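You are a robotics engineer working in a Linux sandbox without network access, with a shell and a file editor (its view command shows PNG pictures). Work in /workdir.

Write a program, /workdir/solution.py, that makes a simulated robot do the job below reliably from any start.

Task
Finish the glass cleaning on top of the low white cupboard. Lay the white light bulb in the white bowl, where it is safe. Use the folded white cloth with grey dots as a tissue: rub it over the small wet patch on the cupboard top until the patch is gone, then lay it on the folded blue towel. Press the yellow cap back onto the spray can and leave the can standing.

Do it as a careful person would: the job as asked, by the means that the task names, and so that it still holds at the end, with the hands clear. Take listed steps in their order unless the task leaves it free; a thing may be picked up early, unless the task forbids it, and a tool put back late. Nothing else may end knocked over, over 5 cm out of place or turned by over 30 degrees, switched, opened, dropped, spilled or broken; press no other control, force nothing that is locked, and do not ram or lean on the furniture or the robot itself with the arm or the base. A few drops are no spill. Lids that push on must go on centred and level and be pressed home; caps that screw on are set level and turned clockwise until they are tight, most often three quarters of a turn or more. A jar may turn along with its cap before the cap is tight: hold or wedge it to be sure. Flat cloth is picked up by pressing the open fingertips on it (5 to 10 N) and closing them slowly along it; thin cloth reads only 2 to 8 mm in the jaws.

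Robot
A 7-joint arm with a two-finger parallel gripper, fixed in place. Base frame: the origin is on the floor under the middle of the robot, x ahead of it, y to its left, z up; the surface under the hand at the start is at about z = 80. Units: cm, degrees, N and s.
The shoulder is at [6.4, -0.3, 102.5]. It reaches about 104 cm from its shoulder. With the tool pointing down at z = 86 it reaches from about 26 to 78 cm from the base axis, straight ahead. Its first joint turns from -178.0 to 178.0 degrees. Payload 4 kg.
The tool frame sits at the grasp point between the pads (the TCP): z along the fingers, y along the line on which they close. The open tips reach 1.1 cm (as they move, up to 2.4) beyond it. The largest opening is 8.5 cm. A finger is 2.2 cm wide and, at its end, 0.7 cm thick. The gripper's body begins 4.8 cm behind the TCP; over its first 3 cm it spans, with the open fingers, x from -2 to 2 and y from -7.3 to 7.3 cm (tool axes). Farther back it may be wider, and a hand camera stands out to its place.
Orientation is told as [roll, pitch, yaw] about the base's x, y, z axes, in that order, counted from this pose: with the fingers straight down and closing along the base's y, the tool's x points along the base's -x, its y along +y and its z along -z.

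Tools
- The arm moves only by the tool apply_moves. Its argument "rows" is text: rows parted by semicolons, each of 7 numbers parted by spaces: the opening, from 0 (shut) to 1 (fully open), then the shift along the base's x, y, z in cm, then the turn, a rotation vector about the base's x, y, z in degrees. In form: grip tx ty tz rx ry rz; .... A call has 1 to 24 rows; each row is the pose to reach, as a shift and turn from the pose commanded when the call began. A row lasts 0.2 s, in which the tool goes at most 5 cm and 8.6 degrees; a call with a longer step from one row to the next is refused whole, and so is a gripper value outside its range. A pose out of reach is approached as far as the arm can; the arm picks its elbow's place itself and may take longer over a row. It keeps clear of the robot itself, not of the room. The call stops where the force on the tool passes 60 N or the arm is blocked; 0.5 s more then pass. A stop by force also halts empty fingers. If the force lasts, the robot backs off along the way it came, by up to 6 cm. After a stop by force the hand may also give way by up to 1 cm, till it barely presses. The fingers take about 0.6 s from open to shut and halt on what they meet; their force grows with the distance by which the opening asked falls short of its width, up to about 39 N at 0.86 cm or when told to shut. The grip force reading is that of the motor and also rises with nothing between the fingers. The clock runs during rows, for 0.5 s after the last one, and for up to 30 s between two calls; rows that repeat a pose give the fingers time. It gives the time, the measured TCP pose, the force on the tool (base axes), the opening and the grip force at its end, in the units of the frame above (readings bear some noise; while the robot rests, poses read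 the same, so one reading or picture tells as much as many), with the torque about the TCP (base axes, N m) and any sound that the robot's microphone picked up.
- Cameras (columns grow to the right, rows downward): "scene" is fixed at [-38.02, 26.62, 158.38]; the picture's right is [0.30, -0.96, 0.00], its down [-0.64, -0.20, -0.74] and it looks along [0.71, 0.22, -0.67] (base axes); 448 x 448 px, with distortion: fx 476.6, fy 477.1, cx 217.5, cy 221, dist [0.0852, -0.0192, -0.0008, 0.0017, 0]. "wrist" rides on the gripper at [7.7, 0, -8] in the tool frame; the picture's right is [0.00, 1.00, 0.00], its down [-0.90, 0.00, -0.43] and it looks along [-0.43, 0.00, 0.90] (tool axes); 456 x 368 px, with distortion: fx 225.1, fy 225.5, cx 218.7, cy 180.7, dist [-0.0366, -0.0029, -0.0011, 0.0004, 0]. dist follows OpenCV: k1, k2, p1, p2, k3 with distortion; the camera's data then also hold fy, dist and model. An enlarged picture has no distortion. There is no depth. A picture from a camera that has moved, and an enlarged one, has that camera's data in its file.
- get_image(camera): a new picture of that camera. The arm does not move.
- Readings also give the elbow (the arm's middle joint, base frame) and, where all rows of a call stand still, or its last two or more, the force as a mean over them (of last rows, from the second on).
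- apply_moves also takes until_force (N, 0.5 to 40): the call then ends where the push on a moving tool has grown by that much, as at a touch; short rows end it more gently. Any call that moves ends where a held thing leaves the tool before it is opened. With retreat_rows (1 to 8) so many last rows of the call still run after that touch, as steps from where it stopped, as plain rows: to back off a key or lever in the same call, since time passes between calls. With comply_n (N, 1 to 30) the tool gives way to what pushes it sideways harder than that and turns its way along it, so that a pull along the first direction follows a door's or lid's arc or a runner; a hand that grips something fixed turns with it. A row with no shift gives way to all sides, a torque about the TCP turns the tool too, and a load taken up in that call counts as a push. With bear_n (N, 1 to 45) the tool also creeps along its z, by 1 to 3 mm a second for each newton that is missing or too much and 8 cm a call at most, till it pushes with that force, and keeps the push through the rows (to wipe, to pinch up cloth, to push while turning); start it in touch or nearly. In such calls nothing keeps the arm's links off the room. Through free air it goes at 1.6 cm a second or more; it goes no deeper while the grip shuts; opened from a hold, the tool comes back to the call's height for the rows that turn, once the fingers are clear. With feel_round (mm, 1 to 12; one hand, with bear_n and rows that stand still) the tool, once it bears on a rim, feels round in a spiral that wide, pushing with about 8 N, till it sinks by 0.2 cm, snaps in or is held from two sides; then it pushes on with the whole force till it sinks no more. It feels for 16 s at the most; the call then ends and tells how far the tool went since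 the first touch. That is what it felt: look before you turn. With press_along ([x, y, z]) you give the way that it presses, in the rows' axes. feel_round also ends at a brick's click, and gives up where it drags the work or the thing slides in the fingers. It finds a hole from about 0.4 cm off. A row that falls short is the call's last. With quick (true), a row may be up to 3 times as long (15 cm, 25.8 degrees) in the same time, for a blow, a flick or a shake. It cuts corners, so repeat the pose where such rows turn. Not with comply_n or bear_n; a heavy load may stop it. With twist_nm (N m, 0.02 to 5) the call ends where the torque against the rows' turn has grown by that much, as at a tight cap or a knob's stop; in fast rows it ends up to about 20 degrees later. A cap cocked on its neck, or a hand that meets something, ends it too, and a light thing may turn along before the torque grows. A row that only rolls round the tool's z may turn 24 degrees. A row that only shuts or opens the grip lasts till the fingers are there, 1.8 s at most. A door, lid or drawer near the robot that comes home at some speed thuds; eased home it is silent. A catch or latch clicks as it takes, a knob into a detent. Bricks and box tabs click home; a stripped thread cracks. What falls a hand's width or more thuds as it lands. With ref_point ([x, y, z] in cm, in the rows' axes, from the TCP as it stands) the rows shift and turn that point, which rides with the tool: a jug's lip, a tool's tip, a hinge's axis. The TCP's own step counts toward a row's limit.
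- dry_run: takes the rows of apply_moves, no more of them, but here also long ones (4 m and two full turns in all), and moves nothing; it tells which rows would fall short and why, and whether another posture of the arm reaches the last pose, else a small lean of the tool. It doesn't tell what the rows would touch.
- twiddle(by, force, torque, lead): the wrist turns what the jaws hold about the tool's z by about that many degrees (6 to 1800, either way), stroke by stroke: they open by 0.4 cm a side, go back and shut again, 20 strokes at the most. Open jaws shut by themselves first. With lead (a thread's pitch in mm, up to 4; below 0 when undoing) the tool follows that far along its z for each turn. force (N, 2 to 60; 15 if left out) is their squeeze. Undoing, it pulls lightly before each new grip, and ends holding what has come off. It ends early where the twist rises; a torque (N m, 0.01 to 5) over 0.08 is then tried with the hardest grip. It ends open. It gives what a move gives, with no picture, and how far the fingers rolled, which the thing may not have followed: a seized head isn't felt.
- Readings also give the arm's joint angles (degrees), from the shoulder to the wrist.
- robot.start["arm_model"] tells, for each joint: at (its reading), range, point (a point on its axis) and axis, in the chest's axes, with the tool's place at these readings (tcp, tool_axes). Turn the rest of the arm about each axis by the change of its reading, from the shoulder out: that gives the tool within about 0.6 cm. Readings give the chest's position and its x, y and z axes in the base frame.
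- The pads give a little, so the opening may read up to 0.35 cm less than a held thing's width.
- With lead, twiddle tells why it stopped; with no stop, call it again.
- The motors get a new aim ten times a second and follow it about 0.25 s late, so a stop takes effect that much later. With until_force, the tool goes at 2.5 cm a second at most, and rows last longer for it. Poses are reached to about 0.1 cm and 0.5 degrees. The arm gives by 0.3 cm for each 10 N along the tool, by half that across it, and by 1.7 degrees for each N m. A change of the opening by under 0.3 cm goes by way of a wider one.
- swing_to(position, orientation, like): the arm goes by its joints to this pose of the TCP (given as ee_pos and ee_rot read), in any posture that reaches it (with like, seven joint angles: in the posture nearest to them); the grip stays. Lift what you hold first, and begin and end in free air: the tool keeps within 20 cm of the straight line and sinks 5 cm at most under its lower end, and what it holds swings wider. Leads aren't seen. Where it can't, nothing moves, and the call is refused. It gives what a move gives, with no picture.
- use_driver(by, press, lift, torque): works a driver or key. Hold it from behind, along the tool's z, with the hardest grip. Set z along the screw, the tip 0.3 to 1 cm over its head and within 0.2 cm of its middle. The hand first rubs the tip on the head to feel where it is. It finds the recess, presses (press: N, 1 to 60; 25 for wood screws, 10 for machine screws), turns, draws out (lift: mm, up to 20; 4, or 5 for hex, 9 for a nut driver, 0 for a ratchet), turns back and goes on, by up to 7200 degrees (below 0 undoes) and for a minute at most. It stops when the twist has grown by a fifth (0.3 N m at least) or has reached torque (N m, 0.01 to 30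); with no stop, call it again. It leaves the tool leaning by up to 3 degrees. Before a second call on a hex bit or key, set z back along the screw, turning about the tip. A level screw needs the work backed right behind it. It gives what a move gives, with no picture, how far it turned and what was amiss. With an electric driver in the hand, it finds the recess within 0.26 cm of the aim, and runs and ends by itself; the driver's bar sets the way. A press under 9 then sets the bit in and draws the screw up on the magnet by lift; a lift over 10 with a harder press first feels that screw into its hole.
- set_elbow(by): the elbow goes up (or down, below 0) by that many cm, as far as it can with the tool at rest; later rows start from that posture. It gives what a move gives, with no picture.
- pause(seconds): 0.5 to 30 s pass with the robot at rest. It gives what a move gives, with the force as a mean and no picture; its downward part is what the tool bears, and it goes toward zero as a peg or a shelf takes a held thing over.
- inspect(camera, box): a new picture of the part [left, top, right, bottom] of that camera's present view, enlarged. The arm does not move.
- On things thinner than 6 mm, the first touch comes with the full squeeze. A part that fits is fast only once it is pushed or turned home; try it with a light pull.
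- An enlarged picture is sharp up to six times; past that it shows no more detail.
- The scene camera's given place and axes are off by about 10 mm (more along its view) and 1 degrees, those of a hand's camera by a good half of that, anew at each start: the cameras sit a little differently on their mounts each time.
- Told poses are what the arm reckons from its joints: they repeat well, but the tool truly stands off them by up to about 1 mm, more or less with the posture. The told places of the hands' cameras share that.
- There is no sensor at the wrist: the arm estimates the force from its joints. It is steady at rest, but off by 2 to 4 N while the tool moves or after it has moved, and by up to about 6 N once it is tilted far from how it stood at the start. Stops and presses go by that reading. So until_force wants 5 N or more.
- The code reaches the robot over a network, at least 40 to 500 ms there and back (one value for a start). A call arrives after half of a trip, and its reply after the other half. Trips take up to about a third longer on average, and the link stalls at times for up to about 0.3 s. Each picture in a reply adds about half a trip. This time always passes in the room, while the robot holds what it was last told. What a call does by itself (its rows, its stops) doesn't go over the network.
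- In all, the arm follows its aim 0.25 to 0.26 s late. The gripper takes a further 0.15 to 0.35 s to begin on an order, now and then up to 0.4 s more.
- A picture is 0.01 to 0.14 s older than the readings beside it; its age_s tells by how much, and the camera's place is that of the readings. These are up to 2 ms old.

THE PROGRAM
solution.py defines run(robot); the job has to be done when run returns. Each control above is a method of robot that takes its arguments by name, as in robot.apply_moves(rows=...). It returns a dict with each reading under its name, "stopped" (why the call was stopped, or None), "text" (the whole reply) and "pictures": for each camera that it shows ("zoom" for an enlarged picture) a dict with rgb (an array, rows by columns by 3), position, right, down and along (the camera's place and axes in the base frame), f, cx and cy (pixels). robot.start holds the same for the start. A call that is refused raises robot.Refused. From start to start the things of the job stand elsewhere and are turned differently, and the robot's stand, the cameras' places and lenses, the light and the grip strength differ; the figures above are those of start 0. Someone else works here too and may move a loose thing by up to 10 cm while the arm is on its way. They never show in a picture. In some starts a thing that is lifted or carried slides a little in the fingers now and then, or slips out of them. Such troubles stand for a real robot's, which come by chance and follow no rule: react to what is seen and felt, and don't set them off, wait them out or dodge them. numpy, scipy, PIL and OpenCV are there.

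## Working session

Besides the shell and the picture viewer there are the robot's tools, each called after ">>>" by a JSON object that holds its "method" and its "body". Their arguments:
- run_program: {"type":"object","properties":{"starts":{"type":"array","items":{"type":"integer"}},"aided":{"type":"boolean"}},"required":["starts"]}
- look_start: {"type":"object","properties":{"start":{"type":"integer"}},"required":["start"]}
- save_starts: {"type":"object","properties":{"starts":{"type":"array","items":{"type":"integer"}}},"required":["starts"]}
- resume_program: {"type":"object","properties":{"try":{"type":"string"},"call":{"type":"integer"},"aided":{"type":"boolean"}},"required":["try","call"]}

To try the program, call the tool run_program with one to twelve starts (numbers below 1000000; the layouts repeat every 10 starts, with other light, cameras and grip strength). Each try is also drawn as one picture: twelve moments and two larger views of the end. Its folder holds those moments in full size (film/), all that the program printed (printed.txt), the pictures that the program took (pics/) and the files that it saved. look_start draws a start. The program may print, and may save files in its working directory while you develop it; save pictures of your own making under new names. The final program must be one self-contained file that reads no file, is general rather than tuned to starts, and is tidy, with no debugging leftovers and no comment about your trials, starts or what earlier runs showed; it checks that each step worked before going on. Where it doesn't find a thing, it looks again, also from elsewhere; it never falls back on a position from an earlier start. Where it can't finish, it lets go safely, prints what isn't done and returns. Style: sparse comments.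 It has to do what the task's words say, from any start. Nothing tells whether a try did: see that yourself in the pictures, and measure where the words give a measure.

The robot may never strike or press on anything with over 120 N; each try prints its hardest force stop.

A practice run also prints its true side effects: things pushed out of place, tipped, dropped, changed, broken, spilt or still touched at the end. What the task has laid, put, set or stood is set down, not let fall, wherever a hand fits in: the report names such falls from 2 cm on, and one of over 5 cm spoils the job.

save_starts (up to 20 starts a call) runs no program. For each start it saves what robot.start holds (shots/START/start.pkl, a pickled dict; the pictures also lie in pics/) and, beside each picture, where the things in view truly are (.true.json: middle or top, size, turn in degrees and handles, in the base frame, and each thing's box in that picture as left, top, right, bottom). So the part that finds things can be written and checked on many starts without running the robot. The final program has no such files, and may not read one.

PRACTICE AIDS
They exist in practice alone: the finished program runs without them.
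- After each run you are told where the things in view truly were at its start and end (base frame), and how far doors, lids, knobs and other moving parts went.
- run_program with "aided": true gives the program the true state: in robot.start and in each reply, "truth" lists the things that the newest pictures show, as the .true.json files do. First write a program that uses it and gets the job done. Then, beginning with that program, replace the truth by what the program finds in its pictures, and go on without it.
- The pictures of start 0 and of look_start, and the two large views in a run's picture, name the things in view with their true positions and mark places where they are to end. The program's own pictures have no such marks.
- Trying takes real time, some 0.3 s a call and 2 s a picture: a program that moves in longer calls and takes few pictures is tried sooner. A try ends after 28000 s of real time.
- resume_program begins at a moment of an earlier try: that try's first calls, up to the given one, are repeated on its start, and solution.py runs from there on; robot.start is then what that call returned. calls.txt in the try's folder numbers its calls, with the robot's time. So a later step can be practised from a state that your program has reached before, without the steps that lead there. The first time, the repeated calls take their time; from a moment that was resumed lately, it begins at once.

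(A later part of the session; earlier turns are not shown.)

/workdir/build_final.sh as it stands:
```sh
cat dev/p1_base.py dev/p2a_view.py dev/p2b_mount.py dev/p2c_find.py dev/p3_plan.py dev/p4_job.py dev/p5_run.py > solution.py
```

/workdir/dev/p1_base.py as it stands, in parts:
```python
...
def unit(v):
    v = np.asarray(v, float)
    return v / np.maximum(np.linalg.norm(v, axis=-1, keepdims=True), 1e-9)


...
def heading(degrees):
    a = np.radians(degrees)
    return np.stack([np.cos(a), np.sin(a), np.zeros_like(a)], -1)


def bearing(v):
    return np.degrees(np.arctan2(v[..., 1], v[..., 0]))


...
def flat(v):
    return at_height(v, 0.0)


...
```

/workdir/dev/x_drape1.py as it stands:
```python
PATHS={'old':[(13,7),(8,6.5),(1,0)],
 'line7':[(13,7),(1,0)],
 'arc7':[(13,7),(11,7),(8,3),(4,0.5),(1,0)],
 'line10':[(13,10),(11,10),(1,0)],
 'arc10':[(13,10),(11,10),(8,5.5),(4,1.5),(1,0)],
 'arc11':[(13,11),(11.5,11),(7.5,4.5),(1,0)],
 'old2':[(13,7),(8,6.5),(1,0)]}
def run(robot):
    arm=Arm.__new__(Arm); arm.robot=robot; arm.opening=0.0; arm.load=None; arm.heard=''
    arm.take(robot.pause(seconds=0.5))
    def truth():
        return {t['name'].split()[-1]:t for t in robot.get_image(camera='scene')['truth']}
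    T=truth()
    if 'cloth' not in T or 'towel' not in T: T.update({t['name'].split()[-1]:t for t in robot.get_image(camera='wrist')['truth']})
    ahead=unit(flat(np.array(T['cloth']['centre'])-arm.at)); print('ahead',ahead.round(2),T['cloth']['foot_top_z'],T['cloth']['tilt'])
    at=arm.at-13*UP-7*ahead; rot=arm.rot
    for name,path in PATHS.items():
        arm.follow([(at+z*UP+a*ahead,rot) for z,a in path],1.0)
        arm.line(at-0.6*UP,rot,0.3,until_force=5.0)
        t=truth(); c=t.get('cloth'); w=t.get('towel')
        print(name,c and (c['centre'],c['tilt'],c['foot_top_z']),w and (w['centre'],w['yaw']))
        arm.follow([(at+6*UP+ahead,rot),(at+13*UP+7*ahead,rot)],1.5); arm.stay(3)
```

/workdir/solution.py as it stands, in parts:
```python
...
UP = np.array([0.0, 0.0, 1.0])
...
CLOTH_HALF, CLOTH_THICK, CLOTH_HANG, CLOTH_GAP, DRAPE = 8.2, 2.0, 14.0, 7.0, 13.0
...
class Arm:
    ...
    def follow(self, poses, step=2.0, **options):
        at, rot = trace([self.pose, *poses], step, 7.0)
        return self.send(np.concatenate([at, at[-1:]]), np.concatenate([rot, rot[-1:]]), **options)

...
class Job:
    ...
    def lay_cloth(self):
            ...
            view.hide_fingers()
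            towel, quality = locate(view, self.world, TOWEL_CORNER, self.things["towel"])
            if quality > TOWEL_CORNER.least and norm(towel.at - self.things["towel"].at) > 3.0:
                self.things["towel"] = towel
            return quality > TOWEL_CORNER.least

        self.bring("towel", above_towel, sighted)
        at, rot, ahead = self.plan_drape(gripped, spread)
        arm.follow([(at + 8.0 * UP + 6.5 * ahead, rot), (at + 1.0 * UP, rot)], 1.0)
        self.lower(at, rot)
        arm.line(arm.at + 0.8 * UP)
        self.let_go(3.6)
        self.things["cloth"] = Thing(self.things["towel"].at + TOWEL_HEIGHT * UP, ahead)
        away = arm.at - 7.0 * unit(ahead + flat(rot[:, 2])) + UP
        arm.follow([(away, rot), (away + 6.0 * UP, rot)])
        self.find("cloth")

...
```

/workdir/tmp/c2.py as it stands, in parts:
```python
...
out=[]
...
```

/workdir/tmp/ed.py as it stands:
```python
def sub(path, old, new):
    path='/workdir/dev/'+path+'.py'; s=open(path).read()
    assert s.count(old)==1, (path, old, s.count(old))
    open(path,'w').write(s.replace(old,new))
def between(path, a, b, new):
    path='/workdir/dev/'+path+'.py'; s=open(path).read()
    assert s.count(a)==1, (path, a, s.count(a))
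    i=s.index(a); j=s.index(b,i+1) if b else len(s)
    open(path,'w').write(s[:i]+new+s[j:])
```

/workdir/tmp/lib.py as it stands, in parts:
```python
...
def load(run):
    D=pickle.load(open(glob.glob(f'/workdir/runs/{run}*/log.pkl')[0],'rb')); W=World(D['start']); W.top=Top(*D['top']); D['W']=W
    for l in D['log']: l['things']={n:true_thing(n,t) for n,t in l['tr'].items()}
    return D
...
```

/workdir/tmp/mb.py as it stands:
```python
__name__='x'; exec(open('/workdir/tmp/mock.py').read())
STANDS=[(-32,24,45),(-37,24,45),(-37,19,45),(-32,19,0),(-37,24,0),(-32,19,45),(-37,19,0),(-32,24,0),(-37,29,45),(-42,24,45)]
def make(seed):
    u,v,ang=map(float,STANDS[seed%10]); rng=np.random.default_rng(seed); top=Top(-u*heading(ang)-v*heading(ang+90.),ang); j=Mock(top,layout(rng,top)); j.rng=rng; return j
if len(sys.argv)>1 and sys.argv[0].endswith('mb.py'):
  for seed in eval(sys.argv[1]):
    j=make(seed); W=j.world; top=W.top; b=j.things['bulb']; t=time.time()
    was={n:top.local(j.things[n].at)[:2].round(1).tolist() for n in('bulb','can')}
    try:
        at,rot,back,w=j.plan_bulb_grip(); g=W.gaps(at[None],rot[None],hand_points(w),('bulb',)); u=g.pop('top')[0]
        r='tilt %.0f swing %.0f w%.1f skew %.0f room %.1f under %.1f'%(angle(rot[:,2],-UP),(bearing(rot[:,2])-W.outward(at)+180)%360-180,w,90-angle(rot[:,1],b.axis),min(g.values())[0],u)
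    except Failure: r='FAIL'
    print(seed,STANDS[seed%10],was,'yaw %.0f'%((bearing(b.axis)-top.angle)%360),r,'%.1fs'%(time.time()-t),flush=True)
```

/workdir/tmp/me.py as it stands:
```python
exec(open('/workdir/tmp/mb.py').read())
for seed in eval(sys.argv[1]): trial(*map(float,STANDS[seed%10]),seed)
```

>>> {"method": "resume_program", "body": {"try": "031_start306", "call": 106, "aided": true}}

```text
start 306: the program ran to its end; ended at 350 s after 37 calls; force stops 0; side effects: folded cloth tipped; folded cloth is still touched; picture: runs/034_start306/film.png
truly, at the start (base frame, cm): light bulb middle [16.5, 78.2, 82.9], turned 62.0 degrees; serving bowl middle [56.1, 43.4, 84.0], turned -135.0 degrees; folded cleaning cloth middle [22.1, 52.3, 81.0], turned 96.0 degrees; folded hand towel middle [36.8, 32.5, 82.7], turned -135.0 degrees; furniture polish can middle [30.2, 72.3, 89.7], turned 78.0 degrees
truly, at the end (base frame, cm): light bulb middle [55.8, 43.3, 83.8], turned 51.0 degrees; serving bowl middle [56.0, 43.3, 84.0], turned -135.0 degrees; folded cleaning cloth middle [37.0, 34.5, 95.0], turned 137.0 degrees; folded hand towel middle [35.5, 32.5, 82.7], turned -139.0 degrees; furniture polish can middle [30.2, 72.3, 89.7], turned 78.0 degrees; lid middle [41.0, 58.0, 82.6], turned -135.0 degrees; right low cupboard door middle [29.6, 24.2, 64.0], turned to 0.0 degrees (shut 0.0, open 108.0)
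truly, parts that move: left low cupboard door turns from 0 (shut) to 108 (open) degrees: 0 at the start, 0 to 0 on the way, 0 at the end; right low cupboard door turns from 0 (shut) to 108 (open) degrees: 0 at the start, 0 to 0 on the way, 0 at the end
ahead [0.24 0.97 0.  ] [86.2, 103.8] 61
old ([36.9, 29.9, 89.0], 22, [84.7, 93.4]) ([36.8, 32.5, 82.7], -135.0)
line7 ([38.0, 30.7, 88.0], 18, [83.8, 92.1]) ([36.5, 32.6, 82.7], -136.0)
arc7 ([36.8, 30.0, 88.9], 24, [84.6, 93.3]) ([36.5, 32.6, 82.7], -136.0)
line10 ([37.6, 30.8, 88.4], 21, [84.0, 92.9]) ([36.0, 32.5, 82.7], -138.0)
arc10 ([37.0, 30.9, 89.0], 15, [84.2, 93.9]) ([36.0, 32.5, 82.7], -138.0)
arc11 ([37.0, 30.5, 88.9], 22, [84.0, 93.7]) ([35.5, 32.5, 82.7], -139.0)
old2 ([36.9, 30.0, 88.8], 27, [84.1, 93.4]) ([35.5, 32.5, 82.7], -139.0)
```

>>> {"method": "resume_program", "body": {"try": "031_start308", "call": 92, "aided": true}}

```text
start 308: the program ran to its end; ended at 316 s after 37 calls; force stops 0; side effects: folded cloth tipped; folded cloth is still touched; picture: runs/035_start308/film.png
truly, at the start (base frame, cm): light bulb middle [27.6, 69.1, 82.9], turned 50.0 degrees; serving bowl middle [52.5, 39.8, 84.0], turned -135.0 degrees; folded cleaning cloth middle [13.7, 49.5, 81.0], turned -35.0 degrees; folded hand towel middle [33.2, 29.0, 82.7], turned -135.0 degrees; furniture polish can middle [28.9, 57.9, 89.7], turned -87.0 degrees
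truly, at the end (base frame, cm): light bulb middle [52.2, 39.5, 83.9], turned 66.0 degrees; serving bowl middle [52.5, 39.8, 84.0], turned -135.0 degrees; folded cleaning cloth middle [35.1, 32.6, 94.9], turned -20.0 degrees; folded hand towel middle [33.2, 29.0, 82.7], turned -135.0 degrees; furniture polish can middle [28.9, 57.9, 89.7], turned -87.0 degrees; lid middle [37.5, 54.5, 82.6], turned -135.0 degrees; right low cupboard door middle [26.1, 20.7, 64.0], turned to 0.0 degrees (shut 0.0, open 108.0)
truly, parts that move: left low cupboard door turns from 0 (shut) to 108 (open) degrees: 0 at the start, 0 to 0 on the way, 0 at the end; right low cupboard door turns from 0 (shut) to 108 (open) degrees: 0 at the start, 0 to 0 on the way, 0 at the end
ahead [0.67 0.74 0.  ] [86.5, 103.8] 56
old ([31.8, 30.2, 88.2], 19, [83.3, 93.1]) ([33.2, 29.0, 82.7], -135.0)
line7 ([31.1, 31.4, 88.4], 25, [83.3, 93.4]) ([33.2, 29.0, 82.7], -135.0)
arc7 ([31.2, 31.3, 88.4], 22, [83.4, 93.3]) ([33.2, 29.0, 82.7], -135.0)
line10 ([31.8, 31.2, 87.1], 13, [83.2, 91.0]) ([33.2, 29.0, 82.7], -135.0)
arc10 ([31.8, 31.2, 87.0], 13, [82.9, 91.1]) ([33.2, 29.0, 82.7], -135.0)
arc11 ([31.9, 31.2, 87.0], 13, [82.9, 91.1]) ([33.2, 29.0, 82.7], -135.0)
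old2 ([31.3, 31.2, 88.0], 27, [82.4, 93.5]) ([33.2, 29.0, 82.7], -135.0)
```

```bash
cd /workdir && cat > tmp/dr2.py <<'EOF'
import cv2,glob,json,sys,numpy as np
rows=[]
for arg in sys.argv[1:]:
    name,c=arg.split(':'); run=glob.glob(f'/workdir/runs/{name}*')[0]; t=[]
    for f in sorted(glob.glob(f'{run}/pics/*_scene.png'))[-7:]:
        im=cv2.imread(f); j=json.load(open(f.replace('.png','.json'))); d=np.array(eval(c))-j['position']
        x,y,z=[d@np.array(j[k]) for k in('right','down','along')]; cx,cy=int(j['cx']+j['f']*x/z),int(j['cy']+j['f']*y/z)
        im=cv2.copyMakeBorder(im,100,100,100,100,0)[cy+35:cy+165,cx+35:cx+165]; im=cv2.resize(im,(230,230),interpolation=cv2.INTER_CUBIC)
        t.append(np.clip(im*(200/np.percentile(im,97)),0,255).astype(np.uint8))
    while len(t)<7: t.append(np.zeros_like(t[0]))
    rows.append(np.hstack(t))
cv2.imwrite('/workdir/tmp/a.png',np.vstack(rows))
EOF
python tmp/dr2.py 033:36,32,88 034:36,32,88 035:33,29,88
```

```text
(no output)
```

View /workdir/tmp/a.png

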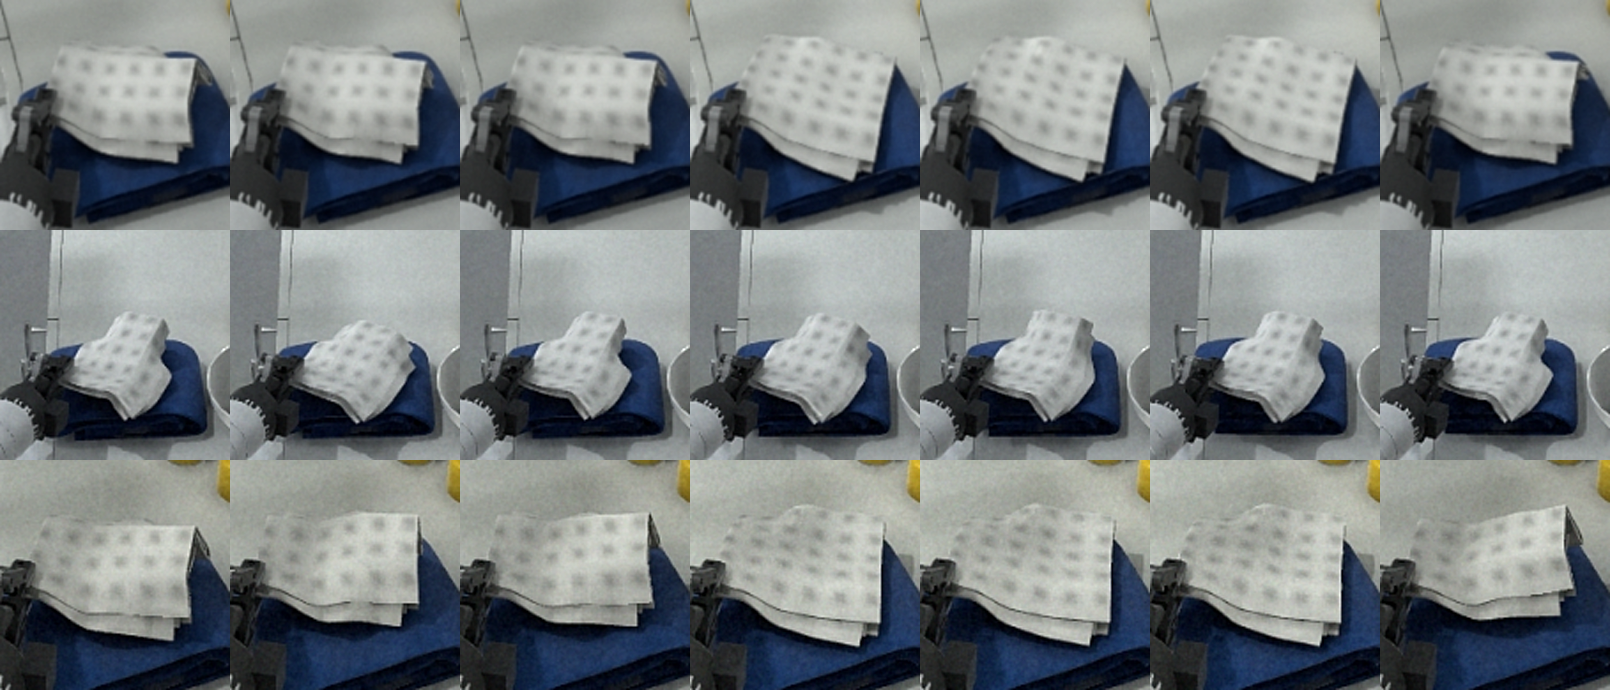

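```bash
cd /workdir && python - <<'EOF'
s=open('/workdir/dev/x_drape1.py').read()
i=s.index('def run')
s='''PATHS={'old':[(13,7),(8,6.5),(1,0)],
 'line10':[(13,10),(11,10),(1,0)],
 'arc10':[(13,10),(11,10),(8,5.5),(4,1.5),(1,0)],
 'line12':[(14,12),(11,12),(1,0)],
 'arc12':[(14,12),(11.5,12),(7.5,5),(1,0)],
 'low12':[(14,12),(10,11),(7,5),(1,0)],
 'arc14':[(15,14),(11.5,13.5),(7.5,6),(1,0)]}
'''+s[i:].replace("ahead=unit(flat(np.array(T['cloth']['centre'])-arm.at)); print('ahead',ahead.round(2),","hang=unit(flat(np.array(T['cloth']['centre'])-arm.at)); ahead=heading(T['towel']['yaw']+180.0); print('hang',round(bearing(hang)),'ahead',round(bearing(ahead)),'to towel',(np.array(T['towel']['centre'])-arm.at).round(1),").replace("w and (w['centre'],w['yaw']))","w and (w['centre'],w['yaw']),t.get('bowl',{}).get('centre'))")
open('/workdir/dev/x_drape1.py','w').write(s)
EOF
cat dev/p1_base.py dev/p2a_view.py dev/p2b_mount.py dev/p2c_find.py dev/p3_plan.py dev/p4_job.py dev/x_drape1.py > solution.py; tail -28 solution.py
```

```text
                self.attempt(step, done)
            with suppress(Failure):
                self.survey()
            if all(done() for _, done, _ in steps):
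                break
        print("; ".join(f"NOT DONE: {what}" for _, done, what in steps if not done()) or "done")
PATHS={'old':[(13,7),(8,6.5),(1,0)],
 'line10':[(13,10),(11,10),(1,0)],
 'arc10':[(13,10),(11,10),(8,5.5),(4,1.5),(1,0)],
 'line12':[(14,12),(11,12),(1,0)],
 'arc12':[(14,12),(11.5,12),(7.5,5),(1,0)],
 'low12':[(14,12),(10,11),(7,5),(1,0)],
 'arc14':[(15,14),(11.5,13.5),(7.5,6),(1,0)]}
def run(robot):
    arm=Arm.__new__(Arm); arm.robot=robot; arm.opening=0.0; arm.load=None; arm.heard=''
    arm.take(robot.pause(seconds=0.5))
    def truth():
        return {t['name'].split()[-1]:t for t in robot.get_image(camera='scene')['truth']}
    T=truth()
    if 'cloth' not in T or 'towel' not in T: T.update({t['name'].split()[-1]:t for t in robot.get_image(camera='wrist')['truth']})
    hang=unit(flat(np.array(T['cloth']['centre'])-arm.at)); ahead=heading(T['towel']['yaw']+180.0); print('hang',round(bearing(hang)),'ahead',round(bearing(ahead)),'to towel',(np.array(T['towel']['centre'])-arm.at).round(1),T['cloth']['foot_top_z'],T['cloth']['tilt'])
    at=arm.at-13*UP-7*ahead; rot=arm.rot
    for name,path in PATHS.items():
        arm.follow([(at+z*UP+a*ahead,rot) for z,a in path],1.0)
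        arm.line(at-0.6*UP,rot,0.3,until_force=5.0)
        t=truth(); c=t.get('cloth'); w=t.get('towel')
        print(name,c and (c['centre'],c['tilt'],c['foot_top_z']),w and (w['centre'],w['yaw']),t.get('bowl',{}).get('centre'))
        arm.follow([(at+6*UP+ahead,rot),(at+13*UP+7*ahead,rot)],1.5); arm.stay(3)
```

>>> {"method": "resume_program", "body": {"try": "031_start306", "call": 106, "aided": true}}

```text
start 306: the program ran to its end; ended at 355 s after 41 calls; force stops 0; side effects: folded cloth tipped; folded cloth is still touched; picture: runs/036_start306/film.png
truly, at the start (base frame, cm): light bulb middle [16.5, 78.2, 82.9], turned 62.0 degrees; serving bowl middle [56.1, 43.4, 84.0], turned -135.0 degrees; folded cleaning cloth middle [22.1, 52.3, 81.0], turned 96.0 degrees; folded hand towel middle [36.8, 32.5, 82.7], turned -135.0 degrees; furniture polish can middle [30.2, 72.3, 89.7], turned 78.0 degrees
truly, at the end (base frame, cm): light bulb middle [55.8, 43.3, 83.8], turned 51.0 degrees; serving bowl middle [56.0, 43.3, 84.0], turned -135.0 degrees; folded cleaning cloth middle [36.2, 35.4, 94.9], turned 124.0 degrees; folded hand towel middle [36.7, 32.5, 82.7], turned -135.0 degrees; furniture polish can middle [30.2, 72.3, 89.7], turned 78.0 degrees; lid middle [41.0, 58.0, 82.6], turned -135.0 degrees; right low cupboard door middle [29.6, 24.2, 64.0], turned to 0.0 degrees (shut 0.0, open 108.0)
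truly, parts that move: right low cupboard door turns from 0 (shut) to 108 (open) degrees: 0 at the start, 0 to 0 on the way, 0 at the end
hang 76 ahead 45 to towel [  1.7   2.1 -19.4] [86.2, 103.8] 61
old ([34.9, 33.1, 87.8], 15, [84.6, 91.1]) ([36.8, 32.5, 82.7], -135.0) [56.0, 43.3, 84.0]
line10 ([34.9, 33.1, 87.8], 14, [84.5, 91.1]) ([36.8, 32.5, 82.7], -135.0) [56.0, 43.3, 84.0]
arc10 ([34.6, 33.5, 87.8], 15, [84.5, 91.1]) ([36.8, 32.5, 82.7], -135.0) [56.0, 43.3, 84.0]
line12 ([34.7, 33.5, 87.6], 14, [84.2, 91.0]) ([36.7, 32.5, 82.7], -135.0) [56.0, 43.3, 84.0]
arc12 ([34.7, 33.5, 87.8], 15, [84.5, 91.1]) ([36.7, 32.5, 82.7], -135.0) [56.0, 43.3, 84.0]
low12 ([34.6, 33.6, 87.7], 14, [84.2, 91.1]) ([36.7, 32.5, 82.7], -135.0) [56.0, 43.3, 84.0]
arc14 ([34.7, 33.5, 87.8], 15, [84.4, 91.1]) ([36.7, 32.5, 82.7], -135.0) [56.0, 43.3, 84.0]
```

>>> {"method": "resume_program", "body": {"try": "031_start305", "call": 95, "aided": true}}

```text
start 305: the program ran to its end; ended at 307 s after 41 calls; force stops 0; side effects: folded cloth tipped; folded cloth is still touched; picture: runs/037_start305/film.png
truly, at the start (base frame, cm): light bulb middle [16.0, 78.3, 82.9], turned 115.0 degrees; serving bowl middle [56.1, 43.4, 84.0], turned -135.0 degrees; folded cleaning cloth middle [21.1, 52.8, 81.0], turned -26.0 degrees; folded hand towel middle [36.8, 32.5, 82.7], turned -135.0 degrees; furniture polish can middle [27.6, 70.2, 89.7], turned -60.0 degrees
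truly, at the end (base frame, cm): light bulb middle [56.0, 43.3, 83.7], turned 119.0 degrees; serving bowl middle [56.1, 43.3, 84.0], turned -135.0 degrees; folded cleaning cloth middle [39.0, 34.9, 95.3], turned -17.0 degrees; folded hand towel middle [36.7, 32.5, 82.7], turned -135.0 degrees; furniture polish can middle [27.6, 70.2, 89.7], turned -60.0 degrees; lid middle [41.0, 58.0, 82.6], turned -135.0 degrees; right low cupboard door middle [29.6, 24.2, 64.0], turned to 0.0 degrees (shut 0.0, open 108.0)
truly, parts that move: right low cupboard door turns from 0 (shut) to 108 (open) degrees: 0 at the start, 0 to 0 on the way, 0 at the end
hang 48 ahead 45 to towel [  1.7   2.  -19.3] [86.6, 103.8] 54
old ([35.0, 33.4, 88.3], 20, [83.0, 93.5]) ([36.8, 32.5, 82.7], -135.0) [56.1, 43.3, 84.0]
line10 ([35.3, 33.5, 87.7], 14, [84.3, 91.2]) ([36.8, 32.5, 82.7], -135.0) [56.1, 43.3, 84.0]
arc10 ([35.3, 33.5, 87.6], 15, [84.0, 91.2]) ([36.8, 32.5, 82.7], -135.0) [56.1, 43.3, 84.0]
line12 ([35.3, 33.5, 87.7], 14, [84.2, 91.1]) ([36.8, 32.5, 82.7], -135.0) [56.1, 43.3, 84.0]
arc12 ([35.3, 33.6, 87.6], 15, [84.1, 91.2]) ([36.7, 32.5, 82.7], -135.0) [56.1, 43.3, 84.0]
low12 ([35.3, 33.5, 87.7], 15, [84.2, 91.2]) ([36.7, 32.5, 82.7], -135.0) [56.1, 43.3, 84.0]
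arc14 ([35.3, 33.6, 87.7], 15, [84.2, 91.2]) ([36.7, 32.5, 82.7], -135.0) [56.1, 43.3, 84.0]
```

>>> {"method": "resume_program", "body": {"try": "031_start308", "call": 92, "aided": true}}

```text
start 308: the program ran to its end; ended at 326 s after 41 calls; force stops 0; side effects: folded cloth tipped; folded cloth is still touched; picture: runs/038_start308/film.png
truly, at the start (base frame, cm): light bulb middle [27.6, 69.1, 82.9], turned 50.0 degrees; serving bowl middle [52.5, 39.8, 84.0], turned -135.0 degrees; folded cleaning cloth middle [13.7, 49.5, 81.0], turned -35.0 degrees; folded hand towel middle [33.2, 29.0, 82.7], turned -135.0 degrees; furniture polish can middle [28.9, 57.9, 89.7], turned -87.0 degrees
truly, at the end (base frame, cm): light bulb middle [52.2, 39.5, 83.9], turned 66.0 degrees; serving bowl middle [52.5, 39.8, 84.0], turned -135.0 degrees; folded cleaning cloth middle [35.3, 32.5, 95.0], turned -20.0 degrees; folded hand towel middle [33.1, 28.9, 82.7], turned -135.0 degrees; furniture polish can middle [28.9, 57.9, 89.7], turned -87.0 degrees; lid middle [37.5, 54.5, 82.6], turned -135.0 degrees; right low cupboard door middle [26.1, 20.7, 64.0], turned to 0.0 degrees (shut 0.0, open 108.0)
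truly, parts that move: right low cupboard door turns from 0 (shut) to 108 (open) degrees: 0 at the start, 0 to 0 on the way, 0 at the end
hang 48 ahead 45 to towel [  1.8   1.5 -19.4] [86.5, 103.8] 56
old ([31.6, 30.4, 88.1], 22, [82.9, 93.2]) ([33.2, 29.0, 82.7], -135.0) [52.5, 39.8, 84.0]
line10 ([32.1, 30.8, 87.4], 14, [83.8, 91.1]) ([33.2, 29.0, 82.7], -135.0) [52.5, 39.8, 84.0]
arc10 ([32.1, 30.7, 87.4], 13, [83.7, 91.1]) ([33.2, 29.0, 82.7], -135.0) [52.5, 39.8, 84.0]
line12 ([32.1, 30.8, 87.5], 14, [83.9, 91.1]) ([33.2, 29.0, 82.7], -135.0) [52.5, 39.8, 84.0]
arc12 ([31.7, 31.2, 86.9], 13, [82.7, 91.1]) ([33.2, 29.0, 82.7], -135.0) [52.5, 39.8, 84.0]
low12 ([31.8, 31.2, 87.0], 13, [82.9, 91.1]) ([33.2, 28.9, 82.7], -135.0) [52.5, 39.8, 84.0]
arc14 ([31.7, 31.2, 87.0], 14, [82.9, 91.1]) ([33.1, 28.9, 82.7], -135.0) [52.5, 39.8, 84.0]
```

```bash
cd /workdir && cat > tmp/e2.py <<'EOF'
import sys; sys.path.insert(0,'/workdir/tmp')
from ed import *
sub('p4_job', '''        arm.follow([(at + 8.0 * UP + 6.5 * ahead, rot), (at + 1.0 * UP, rot)], 1.0)
''', '''        trail = (DRAPE + 1.0, 12.0), (11.5, 12.0), (7.5, 5.0), (1.0, 0.0)  # Drawn back as it lands, it spreads out.
        arm.follow([(at + up * UP + out * ahead, rot) for up, out in trail], 1.0)
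''')
EOF
python tmp/e2.py && sh build_final.sh && diff tmp/final_v1.py solution.py; awk 'length>120' solution.py | wc -l
export OMP_NUM_THREADS=1; timeout 500 python tmp/me.py "range(40,60)" > tmp/me_a.txt 2>&1 & timeout 500 python tmp/me.py "range(60,80)" > tmp/me_b.txt 2>&1; wait; cat tmp/me_a.txt tmp/me_b.txt | grep -c ' ok'; cat tmp/me_a.txt tmp/me_b.txt | grep -v 'line/swing ok {}'; cp solution.py tmp/final_v2.py
```

```text
1379c1379,1380
<         arm.follow([(at + 8.0 * UP + 6.5 * ahead, rot), (at + 1.0 * UP, rot)], 1.0)
---
>         trail = (DRAPE + 1.0, 12.0), (11.5, 12.0), (7.5, 5.0), (1.0, 0.0)  # Drawn back as it lands, it spreads out.
>         arm.follow([(at + up * UP + out * ahead, rot) for up, out in trail], 1.0)
0
40
-37.0 19.0 45.0 52 drags 5 spare -3.0 line/swing ok {'stow_bulb/load/wall': -0.5}
```

>>> {"method": "run_program", "body": {"starts": [310,311,312,313,314,315,316,317,318,319,325,328]}}

```text
start 310: the program ran to its end; ended at 318 s after 143 calls; force stops 0; side effects: none; picture: runs/039_start310/film.png
truly, at the start (base frame, cm): light bulb middle [19.3, 75.5, 82.9], turned -150.0 degrees; serving bowl middle [52.5, 39.8, 84.0], turned -135.0 degrees; folded cleaning cloth middle [14.8, 46.1, 81.0], turned 112.0 degrees; folded hand towel middle [33.2, 29.0, 82.7], turned -135.0 degrees; furniture polish can middle [22.7, 64.7, 89.7], turned -100.0 degrees
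truly, at the end (base frame, cm): light bulb middle [52.7, 39.8, 83.8], turned -156.0 degrees; serving bowl middle [52.6, 39.8, 84.0], turned -135.0 degrees; folded cleaning cloth middle [33.2, 28.1, 86.5], turned 93.0 degrees; folded hand towel middle [33.2, 29.0, 82.7], turned -135.0 degrees; furniture polish can middle [22.7, 64.7, 89.7], turned -100.0 degrees; lid middle [22.7, 64.7, 99.0], turned -99.0 degrees
truly, parts that move: left low cupboard door turns from 0 (shut) to 108 (open) degrees: 0 at the start, 0 to 0 on the way, 0 at the end; right low cupboard door turns from 0 (shut) to 108 (open) degrees: 0 at the start, 0 to 0 on the way, 0 at the end
done

start 311: the program ran to its end; ended at 312 s after 140 calls; force stops 0; side effects: none; picture: runs/039_start311/film.png
truly, at the start (base frame, cm): light bulb middle [17.7, 74.2, 82.9], turned 103.0 degrees; serving bowl middle [56.1, 43.4, 84.0], turned -135.0 degrees; folded cleaning cloth middle [22.0, 48.3, 81.0], turned 43.0 degrees; folded hand towel middle [36.8, 32.5, 82.7], turned -135.0 degrees; furniture polish can middle [30.3, 65.2, 89.7], turned 79.0 degrees
truly, at the end (base frame, cm): light bulb middle [55.9, 43.3, 83.8], turned 103.0 degrees; serving bowl middle [56.1, 43.4, 84.0], turned -135.0 degrees; folded cleaning cloth middle [36.3, 31.5, 86.5], turned -4.0 degrees; folded hand towel middle [36.8, 32.5, 82.7], turned -135.0 degrees; furniture polish can middle [30.3, 65.2, 89.7], turned 79.0 degrees; lid middle [30.3, 65.2, 99.0], turned -124.0 degrees
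truly, parts that move: left low cupboard door turns from 0 (shut) to 108 (open) degrees: 0 at the start, 0 to 0 on the way, 0 at the end; right low cupboard door turns from 0 (shut) to 108 (open) degrees: 0 at the start, 0 to 0 on the way, 0 at the end
done

start 312: the program ran to its end; ended at 337 s after 147 calls; force stops 0; side effects: none; picture: runs/039_start312/film.png
truly, at the start (base frame, cm): light bulb middle [10.8, 84.4, 82.9], turned 39.0 degrees; serving bowl middle [52.5, 39.8, 84.0], turned -135.0 degrees; folded cleaning cloth middle [14.7, 48.2, 81.0], turned 69.0 degrees; folded hand towel middle [33.2, 29.0, 82.7], turned -135.0 degrees; furniture polish can middle [27.7, 66.5, 89.7], turned -104.0 degrees; lid middle [37.5, 54.5, 82.6], turned -135.0 degrees
truly, at the end (base frame, cm): light bulb middle [52.3, 39.3, 83.9], turned 43.0 degrees; serving bowl middle [52.5, 39.8, 84.0], turned -135.0 degrees; folded cleaning cloth middle [32.8, 27.9, 86.5], turned 91.0 degrees; folded hand towel middle [32.4, 29.0, 82.7], turned -137.0 degrees; furniture polish can middle [27.7, 66.3, 89.7], turned -104.0 degrees; lid middle [27.7, 66.3, 99.0], turned -103.0 degrees
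truly, parts that move: left low cupboard door turns from 0 (shut) to 108 (open) degrees: 0 at the start, 0 to 0 on the way, 0 at the end; right low cupboard door turns from 0 (shut) to 108 (open) degrees: 0 at the start, 0 to 0 on the way, 0 at the end
done

start 313: the program ran to its end; ended at 310 s after 139 calls; force stops 0; side effects: none; picture: runs/039_start313/film.png
truly, at the start (base frame, cm): light bulb middle [12.1, 77.4, 82.9], turned -47.0 degrees; serving bowl middle [52.5, 46.9, 84.0], turned -135.0 degrees; folded cleaning cloth middle [16.3, 54.5, 81.0], turned -135.0 degrees; folded hand towel middle [33.2, 36.1, 82.7], turned -135.0 degrees; furniture polish can middle [26.4, 64.5, 89.7], turned 141.0 degrees
truly, at the end (base frame, cm): light bulb middle [52.5, 46.7, 83.7], turned -41.0 degrees; serving bowl middle [52.5, 46.9, 84.0], turned -135.0 degrees; folded cleaning cloth middle [32.6, 35.7, 86.5], turned -179.0 degrees; folded hand towel middle [33.2, 36.1, 82.7], turned -135.0 degrees; furniture polish can middle [26.4, 64.4, 89.7], turned 141.0 degrees; lid middle [26.4, 64.4, 99.0], turned -165.0 degrees
truly, parts that move: left low cupboard door turns from 0 (shut) to 108 (open) degrees: 0 at the start, 0 to 0 on the way, 0 at the end; right low cupboard door turns from 0 (shut) to 108 (open) degrees: 0 at the start, 0 to 0 on the way, 0 at the end
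done

start 314: the program ran to its end; ended at 310 s after 139 calls; force stops 0; side effects: none; picture: runs/039_start314/film.png
truly, at the start (base frame, cm): light bulb middle [54.3, 56.9, 82.9], turned -180.0 degrees; serving bowl middle [65.3, -4.0, 84.0], turned 180.0 degrees; folded cleaning cloth middle [46.4, 24.9, 81.0], turned 11.0 degrees; folded hand towel middle [44.0, 2.0, 82.7], turned 180.0 degrees; furniture polish can middle [65.7, 25.4, 89.7], turned 102.0 degrees
truly, at the end (base frame, cm): light bulb middle [65.4, -4.0, 83.8], turned 175.0 degrees; serving bowl middle [65.3, -4.0, 84.0], turned 180.0 degrees; folded cleaning cloth middle [43.5, 1.9, 86.5], turned -48.0 degrees; folded hand towel middle [44.0, 2.0, 82.7], turned 180.0 degrees; furniture polish can middle [65.7, 25.4, 89.7], turned 102.0 degrees; lid middle [65.7, 25.4, 99.0], turned 147.0 degrees
truly, parts that move: left low cupboard door turns from 0 (shut) to 108 (open) degrees: 0 at the start, 0 to 0 on the way, -0 at the end; right low cupboard door turns from 0 (shut) to 108 (open) degrees: 0 at the start, 0 to 0 on the way, 0 at the end
done

start 315: the program ran to its end; ended at 344 s after 134 calls; force stops 0; side effects: none; picture: runs/039_start315/film.png
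truly, at the start (base frame, cm): light bulb middle [16.1, 78.3, 82.9], turned 115.0 degrees; serving bowl middle [56.1, 43.4, 84.0], turned -135.0 degrees; folded cleaning cloth middle [21.1, 52.8, 81.0], turned -26.0 degrees; folded hand towel middle [36.8, 32.5, 82.7], turned -135.0 degrees; furniture polish can middle [27.6, 70.2, 89.7], turned -60.0 degrees
truly, at the end (base frame, cm): light bulb middle [56.0, 43.1, 83.8], turned 112.0 degrees; serving bowl middle [56.1, 43.4, 84.0], turned -135.0 degrees; folded cleaning cloth middle [36.6, 31.6, 86.5], turned 9.0 degrees; folded hand towel middle [36.8, 32.5, 82.7], turned -135.0 degrees; furniture polish can middle [27.6, 70.1, 89.7], turned -60.0 degrees; lid middle [27.6, 70.1, 99.0], turned -119.0 degrees
truly, parts that move: left low cupboard door turns from 0 (shut) to 108 (open) degrees: 0 at the start, 0 to 0 on the way, -0 at the end; right low cupboard door turns from 0 (shut) to 108 (open) degrees: 0 at the start, 0 to 0 on the way, 0 at the end
done

start 316: the program ran to its end; ended at 303 s after 144 calls; force stops 0; side effects: none; picture: runs/039_start316/film.png
truly, at the start (base frame, cm): light bulb middle [16.5, 78.2, 82.9], turned 62.0 degrees; serving bowl middle [56.1, 43.4, 84.0], turned -135.0 degrees; folded cleaning cloth middle [22.1, 52.3, 81.0], turned 96.0 degrees; folded hand towel middle [36.8, 32.5, 82.7], turned -135.0 degrees; furniture polish can middle [30.2, 72.3, 89.7], turned 78.0 degrees
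truly, at the end (base frame, cm): light bulb middle [55.9, 43.3, 83.8], turned 58.0 degrees; serving bowl middle [56.1, 43.3, 84.0], turned -135.0 degrees; folded cleaning cloth middle [36.6, 32.4, 86.5], turned 95.0 degrees; folded hand towel middle [36.8, 32.5, 82.7], turned -135.0 degrees; furniture polish can middle [30.2, 72.4, 89.7], turned 79.0 degrees; lid middle [30.2, 72.4, 99.0], turned -119.0 degrees
truly, parts that move: left low cupboard door turns from 0 (shut) to 108 (open) degrees: 0 at the start, 0 to 0 on the way, -0 at the end; right low cupboard door turns from 0 (shut) to 108 (open) degrees: 0 at the start, 0 to 0 on the way, 0 at the end
done

start 317: the program ran to its end; ended at 323 s after 141 calls; force stops 0; side effects: none; picture: runs/039_start317/film.png
truly, at the start (base frame, cm): light bulb middle [27.5, 79.6, 82.9], turned -57.0 degrees; serving bowl middle [56.1, 43.4, 84.0], turned -135.0 degrees; folded cleaning cloth middle [24.1, 51.8, 81.0], turned -63.0 degrees; folded hand towel middle [36.8, 32.5, 82.7], turned -135.0 degrees; furniture polish can middle [35.7, 67.3, 89.7], turned -48.0 degrees
truly, at the end (base frame, cm): light bulb middle [55.8, 43.8, 83.8], turned -56.0 degrees; serving bowl middle [55.9, 43.7, 84.0], turned -136.0 degrees; folded cleaning cloth middle [36.7, 31.7, 86.5], turned -77.0 degrees; folded hand towel middle [36.8, 32.5, 82.7], turned -135.0 degrees; furniture polish can middle [35.7, 67.2, 89.7], turned -48.0 degrees; lid middle [35.7, 67.2, 99.0], turned -127.0 degrees
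truly, parts that move: left low cupboard door turns from 0 (shut) to 108 (open) degrees: 0 at the start, 0 to 0 on the way, -0 at the end; right low cupboard door turns from 0 (shut) to 108 (open) degrees: 0 at the start, 0 to 0 on the way, 0 at the end
done

start 318: the program ran to its end; ended at 365 s after 140 calls; force stops 0; side effects: none; picture: runs/039_start318/film.png
truly, at the start (base frame, cm): light bulb middle [27.6, 69.1, 82.9], turned 50.0 degrees; serving bowl middle [52.5, 39.8, 84.0], turned -135.0 degrees; folded cleaning cloth middle [13.7, 49.5, 81.0], turned -35.0 degrees; folded hand towel middle [33.2, 29.0, 82.7], turned -135.0 degrees; furniture polish can middle [28.9, 57.9, 89.7], turned -87.0 degrees
truly, at the end (base frame, cm): light bulb middle [52.5, 39.6, 83.8], turned 65.0 degrees; serving bowl middle [52.5, 39.8, 84.0], turned -135.0 degrees; folded cleaning cloth middle [33.1, 28.1, 86.5], turned -1.0 degrees; folded hand towel middle [33.2, 29.0, 82.7], turned -135.0 degrees; furniture polish can middle [28.9, 57.9, 89.7], turned -87.0 degrees; lid middle [28.9, 57.9, 99.0], turned -177.0 degrees
truly, parts that move: left low cupboard door turns from 0 (shut) to 108 (open) degrees: 0 at the start, 0 to 0 on the way, -0 at the end; right low cupboard door turns from 0 (shut) to 108 (open) degrees: 0 at the start, 0 to 0 on the way, 0 at the end
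done

start 319: the program ran to its end; ended at 318 s after 137 calls; force stops 0; side effects: none; picture: runs/039_start319/film.png
truly, at the start (base frame, cm): light bulb middle [75.1, 50.2, 82.9], turned 56.0 degrees; serving bowl middle [70.3, -9.0, 84.0], turned 180.0 degrees; folded cleaning cloth middle [50.6, 23.0, 81.0], turned -83.0 degrees; folded hand towel middle [49.0, -3.0, 82.7], turned 180.0 degrees; furniture polish can middle [68.5, 29.4, 89.7], turned 79.0 degrees
truly, at the end (base frame, cm): light bulb middle [69.9, -8.9, 83.8], turned 55.0 degrees; serving bowl middle [70.3, -9.1, 84.0], turned 180.0 degrees; folded cleaning cloth middle [48.2, -4.3, 86.5], turned -47.0 degrees; folded hand towel middle [49.0, -3.0, 82.7], turned 180.0 degrees; furniture polish can middle [68.4, 29.3, 89.7], turned 79.0 degrees; lid middle [68.4, 29.3, 99.0], turned -163.0 degrees
truly, parts that move: left low cupboard door turns from 0 (shut) to 108 (open) degrees: 0 at the start, 0 to 0 on the way, 0 at the end; right low cupboard door turns from 0 (shut) to 108 (open) degrees: 0 at the start, 0 to 0 on the way, 0 at the end
done

start 325: the program ran to its end; ended at 316 s after 143 calls; force stops 0; side effects: none; picture: runs/039_start325/film.png
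truly, at the start (base frame, cm): light bulb middle [16.1, 78.3, 82.9], turned 115.0 degrees; serving bowl middle [56.1, 43.4, 84.0], turned -135.0 degrees; folded cleaning cloth middle [21.1, 52.8, 81.0], turned -26.0 degrees; folded hand towel middle [36.8, 32.5, 82.7], turned -135.0 degrees; furniture polish can middle [27.6, 70.2, 89.7], turned -60.0 degrees
truly, at the end (base frame, cm): light bulb middle [56.0, 43.1, 83.8], turned 112.0 degrees; serving bowl middle [56.1, 43.3, 84.0], turned -135.0 degrees; folded cleaning cloth middle [36.6, 32.3, 86.5], turned -1.0 degrees; folded hand towel middle [36.8, 32.5, 82.7], turned -135.0 degrees; furniture polish can middle [27.6, 70.1, 89.7], turned -59.0 degrees; lid middle [27.6, 70.1, 99.0], turned -121.0 degrees
truly, parts that move: left low cupboard door turns from 0 (shut) to 108 (open) degrees: 0 at the start, 0 to 0 on the way, 0 at the end; right low cupboard door turns from 0 (shut) to 108 (open) degrees: 0 at the start, 0 to 0 on the way, 0 at the end
done

start 328: the program ran to its end; ended at 364 s after 134 calls; force stops 0; side effects: none; picture: runs/039_start328/film.png
truly, at the start (base frame, cm): light bulb middle [27.6, 69.1, 82.9], turned 50.0 degrees; serving bowl middle [52.5, 39.8, 84.0], turned -135.0 degrees; folded cleaning cloth middle [13.7, 49.5, 81.0], turned -35.0 degrees; folded hand towel middle [33.2, 29.0, 82.7], turned -135.0 degrees; furniture polish can middle [28.9, 57.9, 89.7], turned -87.0 degrees; lid middle [37.5, 54.5, 82.6], turned -135.0 degrees
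truly, at the end (base frame, cm): light bulb middle [52.4, 39.4, 83.9], turned 65.0 degrees; serving bowl middle [52.5, 39.8, 84.0], turned -135.0 degrees; folded cleaning cloth middle [33.2, 27.8, 86.5], turned -88.0 degrees; folded hand towel middle [32.6, 29.0, 82.7], turned -136.0 degrees; furniture polish can middle [28.9, 57.9, 89.7], turned -87.0 degrees; lid middle [28.9, 57.9, 99.0], turned -177.0 degrees
truly, parts that move: left low cupboard door turns from 0 (shut) to 108 (open) degrees: 0 at the start, 0 to 0 on the way, 0 at the end; right low cupboard door turns from 0 (shut) to 108 (open) degrees: 0 at the start, 0 to 0 on the way, 0 at the end
done
```

```bash
cd /workdir && cat > tmp/w2.py <<'EOF'
import cv2,glob,json,numpy as np
B={0:(52.5,39.8,45),1:(56.1,43.4,45),2:(52.5,39.8,45),3:(52.5,46.9,45),4:(65.3,-4,0),5:(56.1,43.4,45),6:(56.1,43.4,45),7:(56.1,43.4,45),8:(52.5,39.8,45),9:(70.3,-9,0)}
def crop(f,P,U,V):
    j=json.load(open(f)); g=np.linspace(-11,11,130)
    p=P-g[:,None,None]*U-g[None,:,None]*V-np.array(j['position'])
    x,y,z=[p@np.array(j[k]) for k in('right','down','along')]
    if z.min()<5: return None,1e9
    x,y=x/z,y/z; k=j.get('dist',[0]*5); r2=x*x+y*y; s=1+r2*(k[0]+r2*k[1])
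    px,py=j['cx']+j['f']*x*s,j['cy']+j.get('fy',j['f'])*y*s
    if not(40<px[65,65]<410 and 25<py[65,65]<190): return None,1e9
    im=cv2.remap(cv2.imread(f.replace('.json','.png')),px.astype('f4'),py.astype('f4'),cv2.INTER_LINEAR).astype(float)
    im=im*180/np.median(im.reshape(-1,3),0)
    return np.clip((im-180)*2.2+180,0,255).astype(np.uint8),z[65,65]
cols=[]
for d in sorted(glob.glob('/workdir/runs/039_*')):
    s=int(d[-3:]); x,y,a=B[s%10]; a=np.radians(a); U=np.array([np.cos(a),np.sin(a),0]); V=np.array([-np.sin(a),np.cos(a),0])
    P=np.array([x,y,80])+(14.7-33.2)*U+51*V
    fs=sorted(glob.glob(d+'/pics/*_wrist.json'))
    def best(fs): return min((crop(f,P,U,V) for f in fs),key=lambda c:c[1])[0]
    b,e=best(fs[:7]),best(fs[-3:])
    col=np.vstack([np.zeros((22,130,3),np.uint8),b,e]); cv2.putText(col,str(s),(5,17),0,0.6,(255,255,255),1); cols.append(col)
cv2.imwrite('/workdir/tmp/b.png',np.hstack(cols))
t=[]
for d in sorted(glob.glob('/workdir/runs/039_*')):
    im=cv2.imread(sorted(glob.glob(d+'/film/*.png'))[-1]); c=im[90:400,110:500]
    c=np.clip(c*(190/np.percentile(c,97)),0,255).astype(np.uint8); cv2.putText(c,d[-3:],(5,20),0,0.7,(0,0,255),2); t.append(c)
cv2.imwrite('/workdir/tmp/a.png',np.vstack([np.hstack(t[i:i+4]) for i in (0,4,8)]))
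EOF
python tmp/w2.py; cat runs/039_*/printed.txt | sort | uniq -c; cmp solution.py runs/039_start310/solution.py && echo "solution.py is the file that was tried"
```

```text
     12 done
solution.py is the file that was tried
```

View /workdir/tmp/b.png

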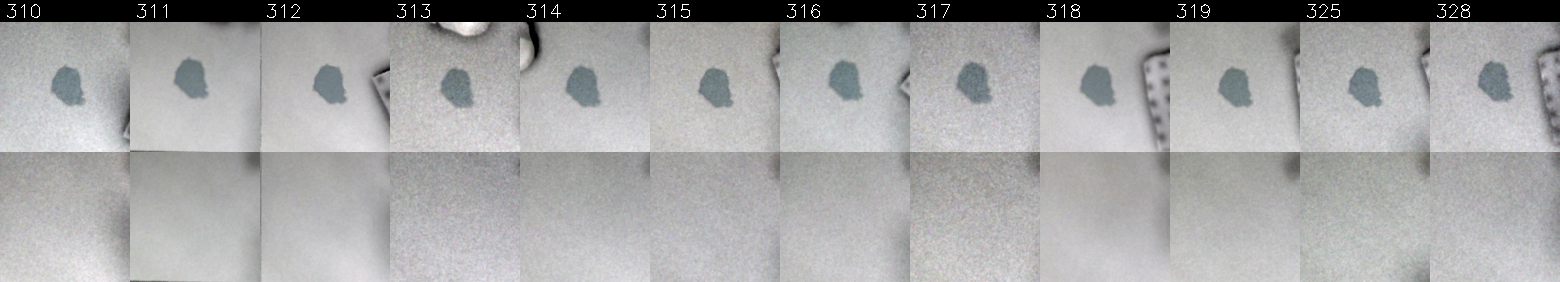

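View /workdir/tmp/a.png

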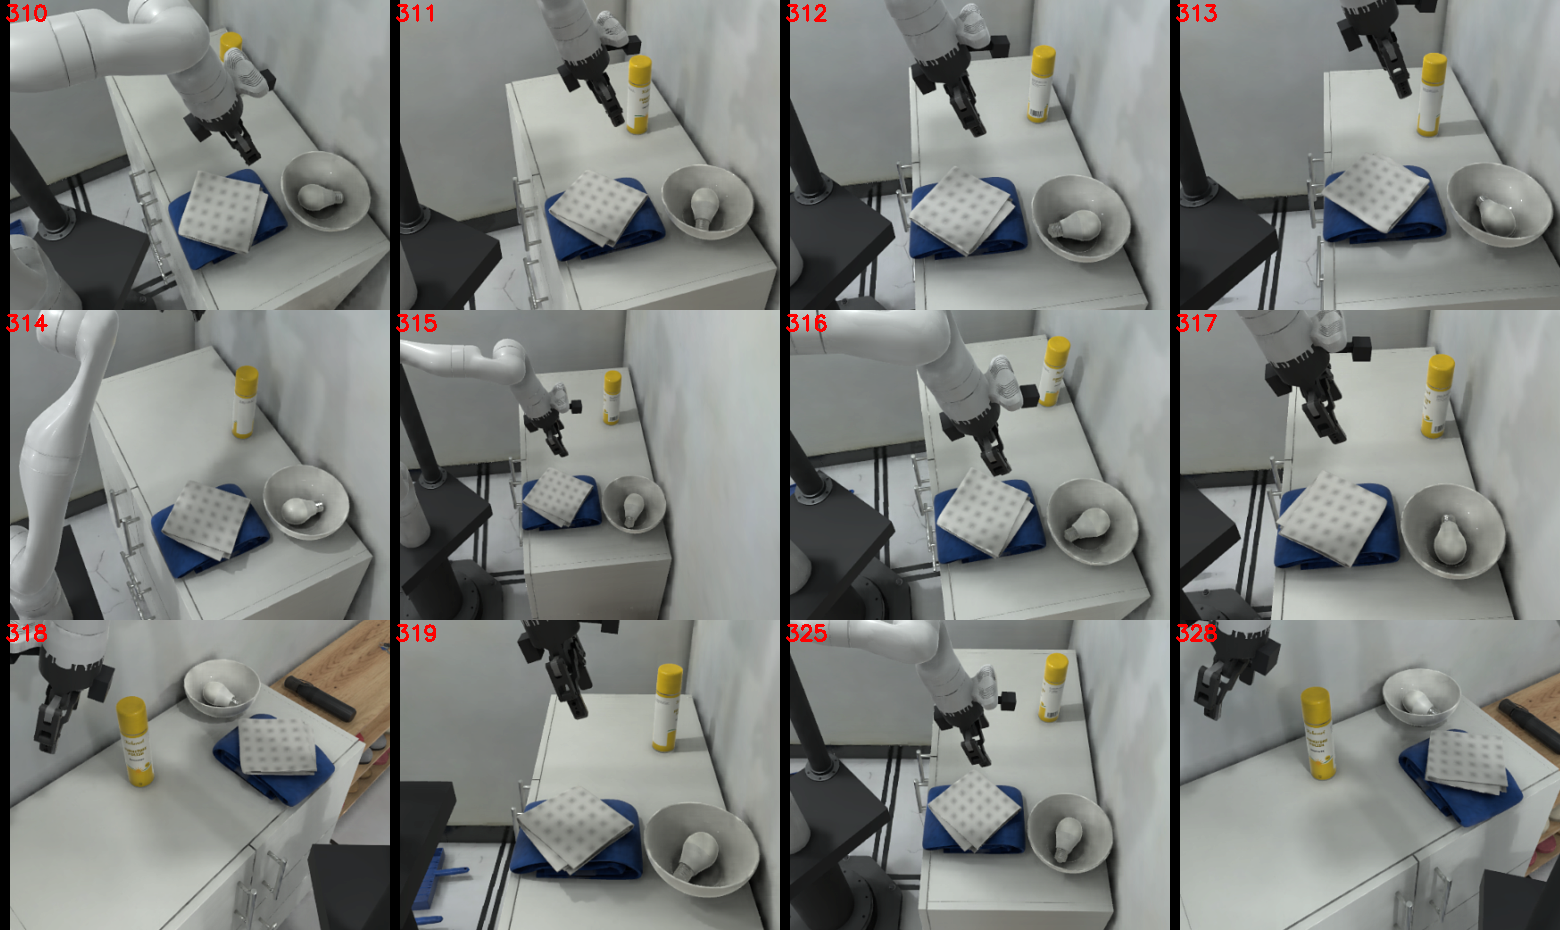

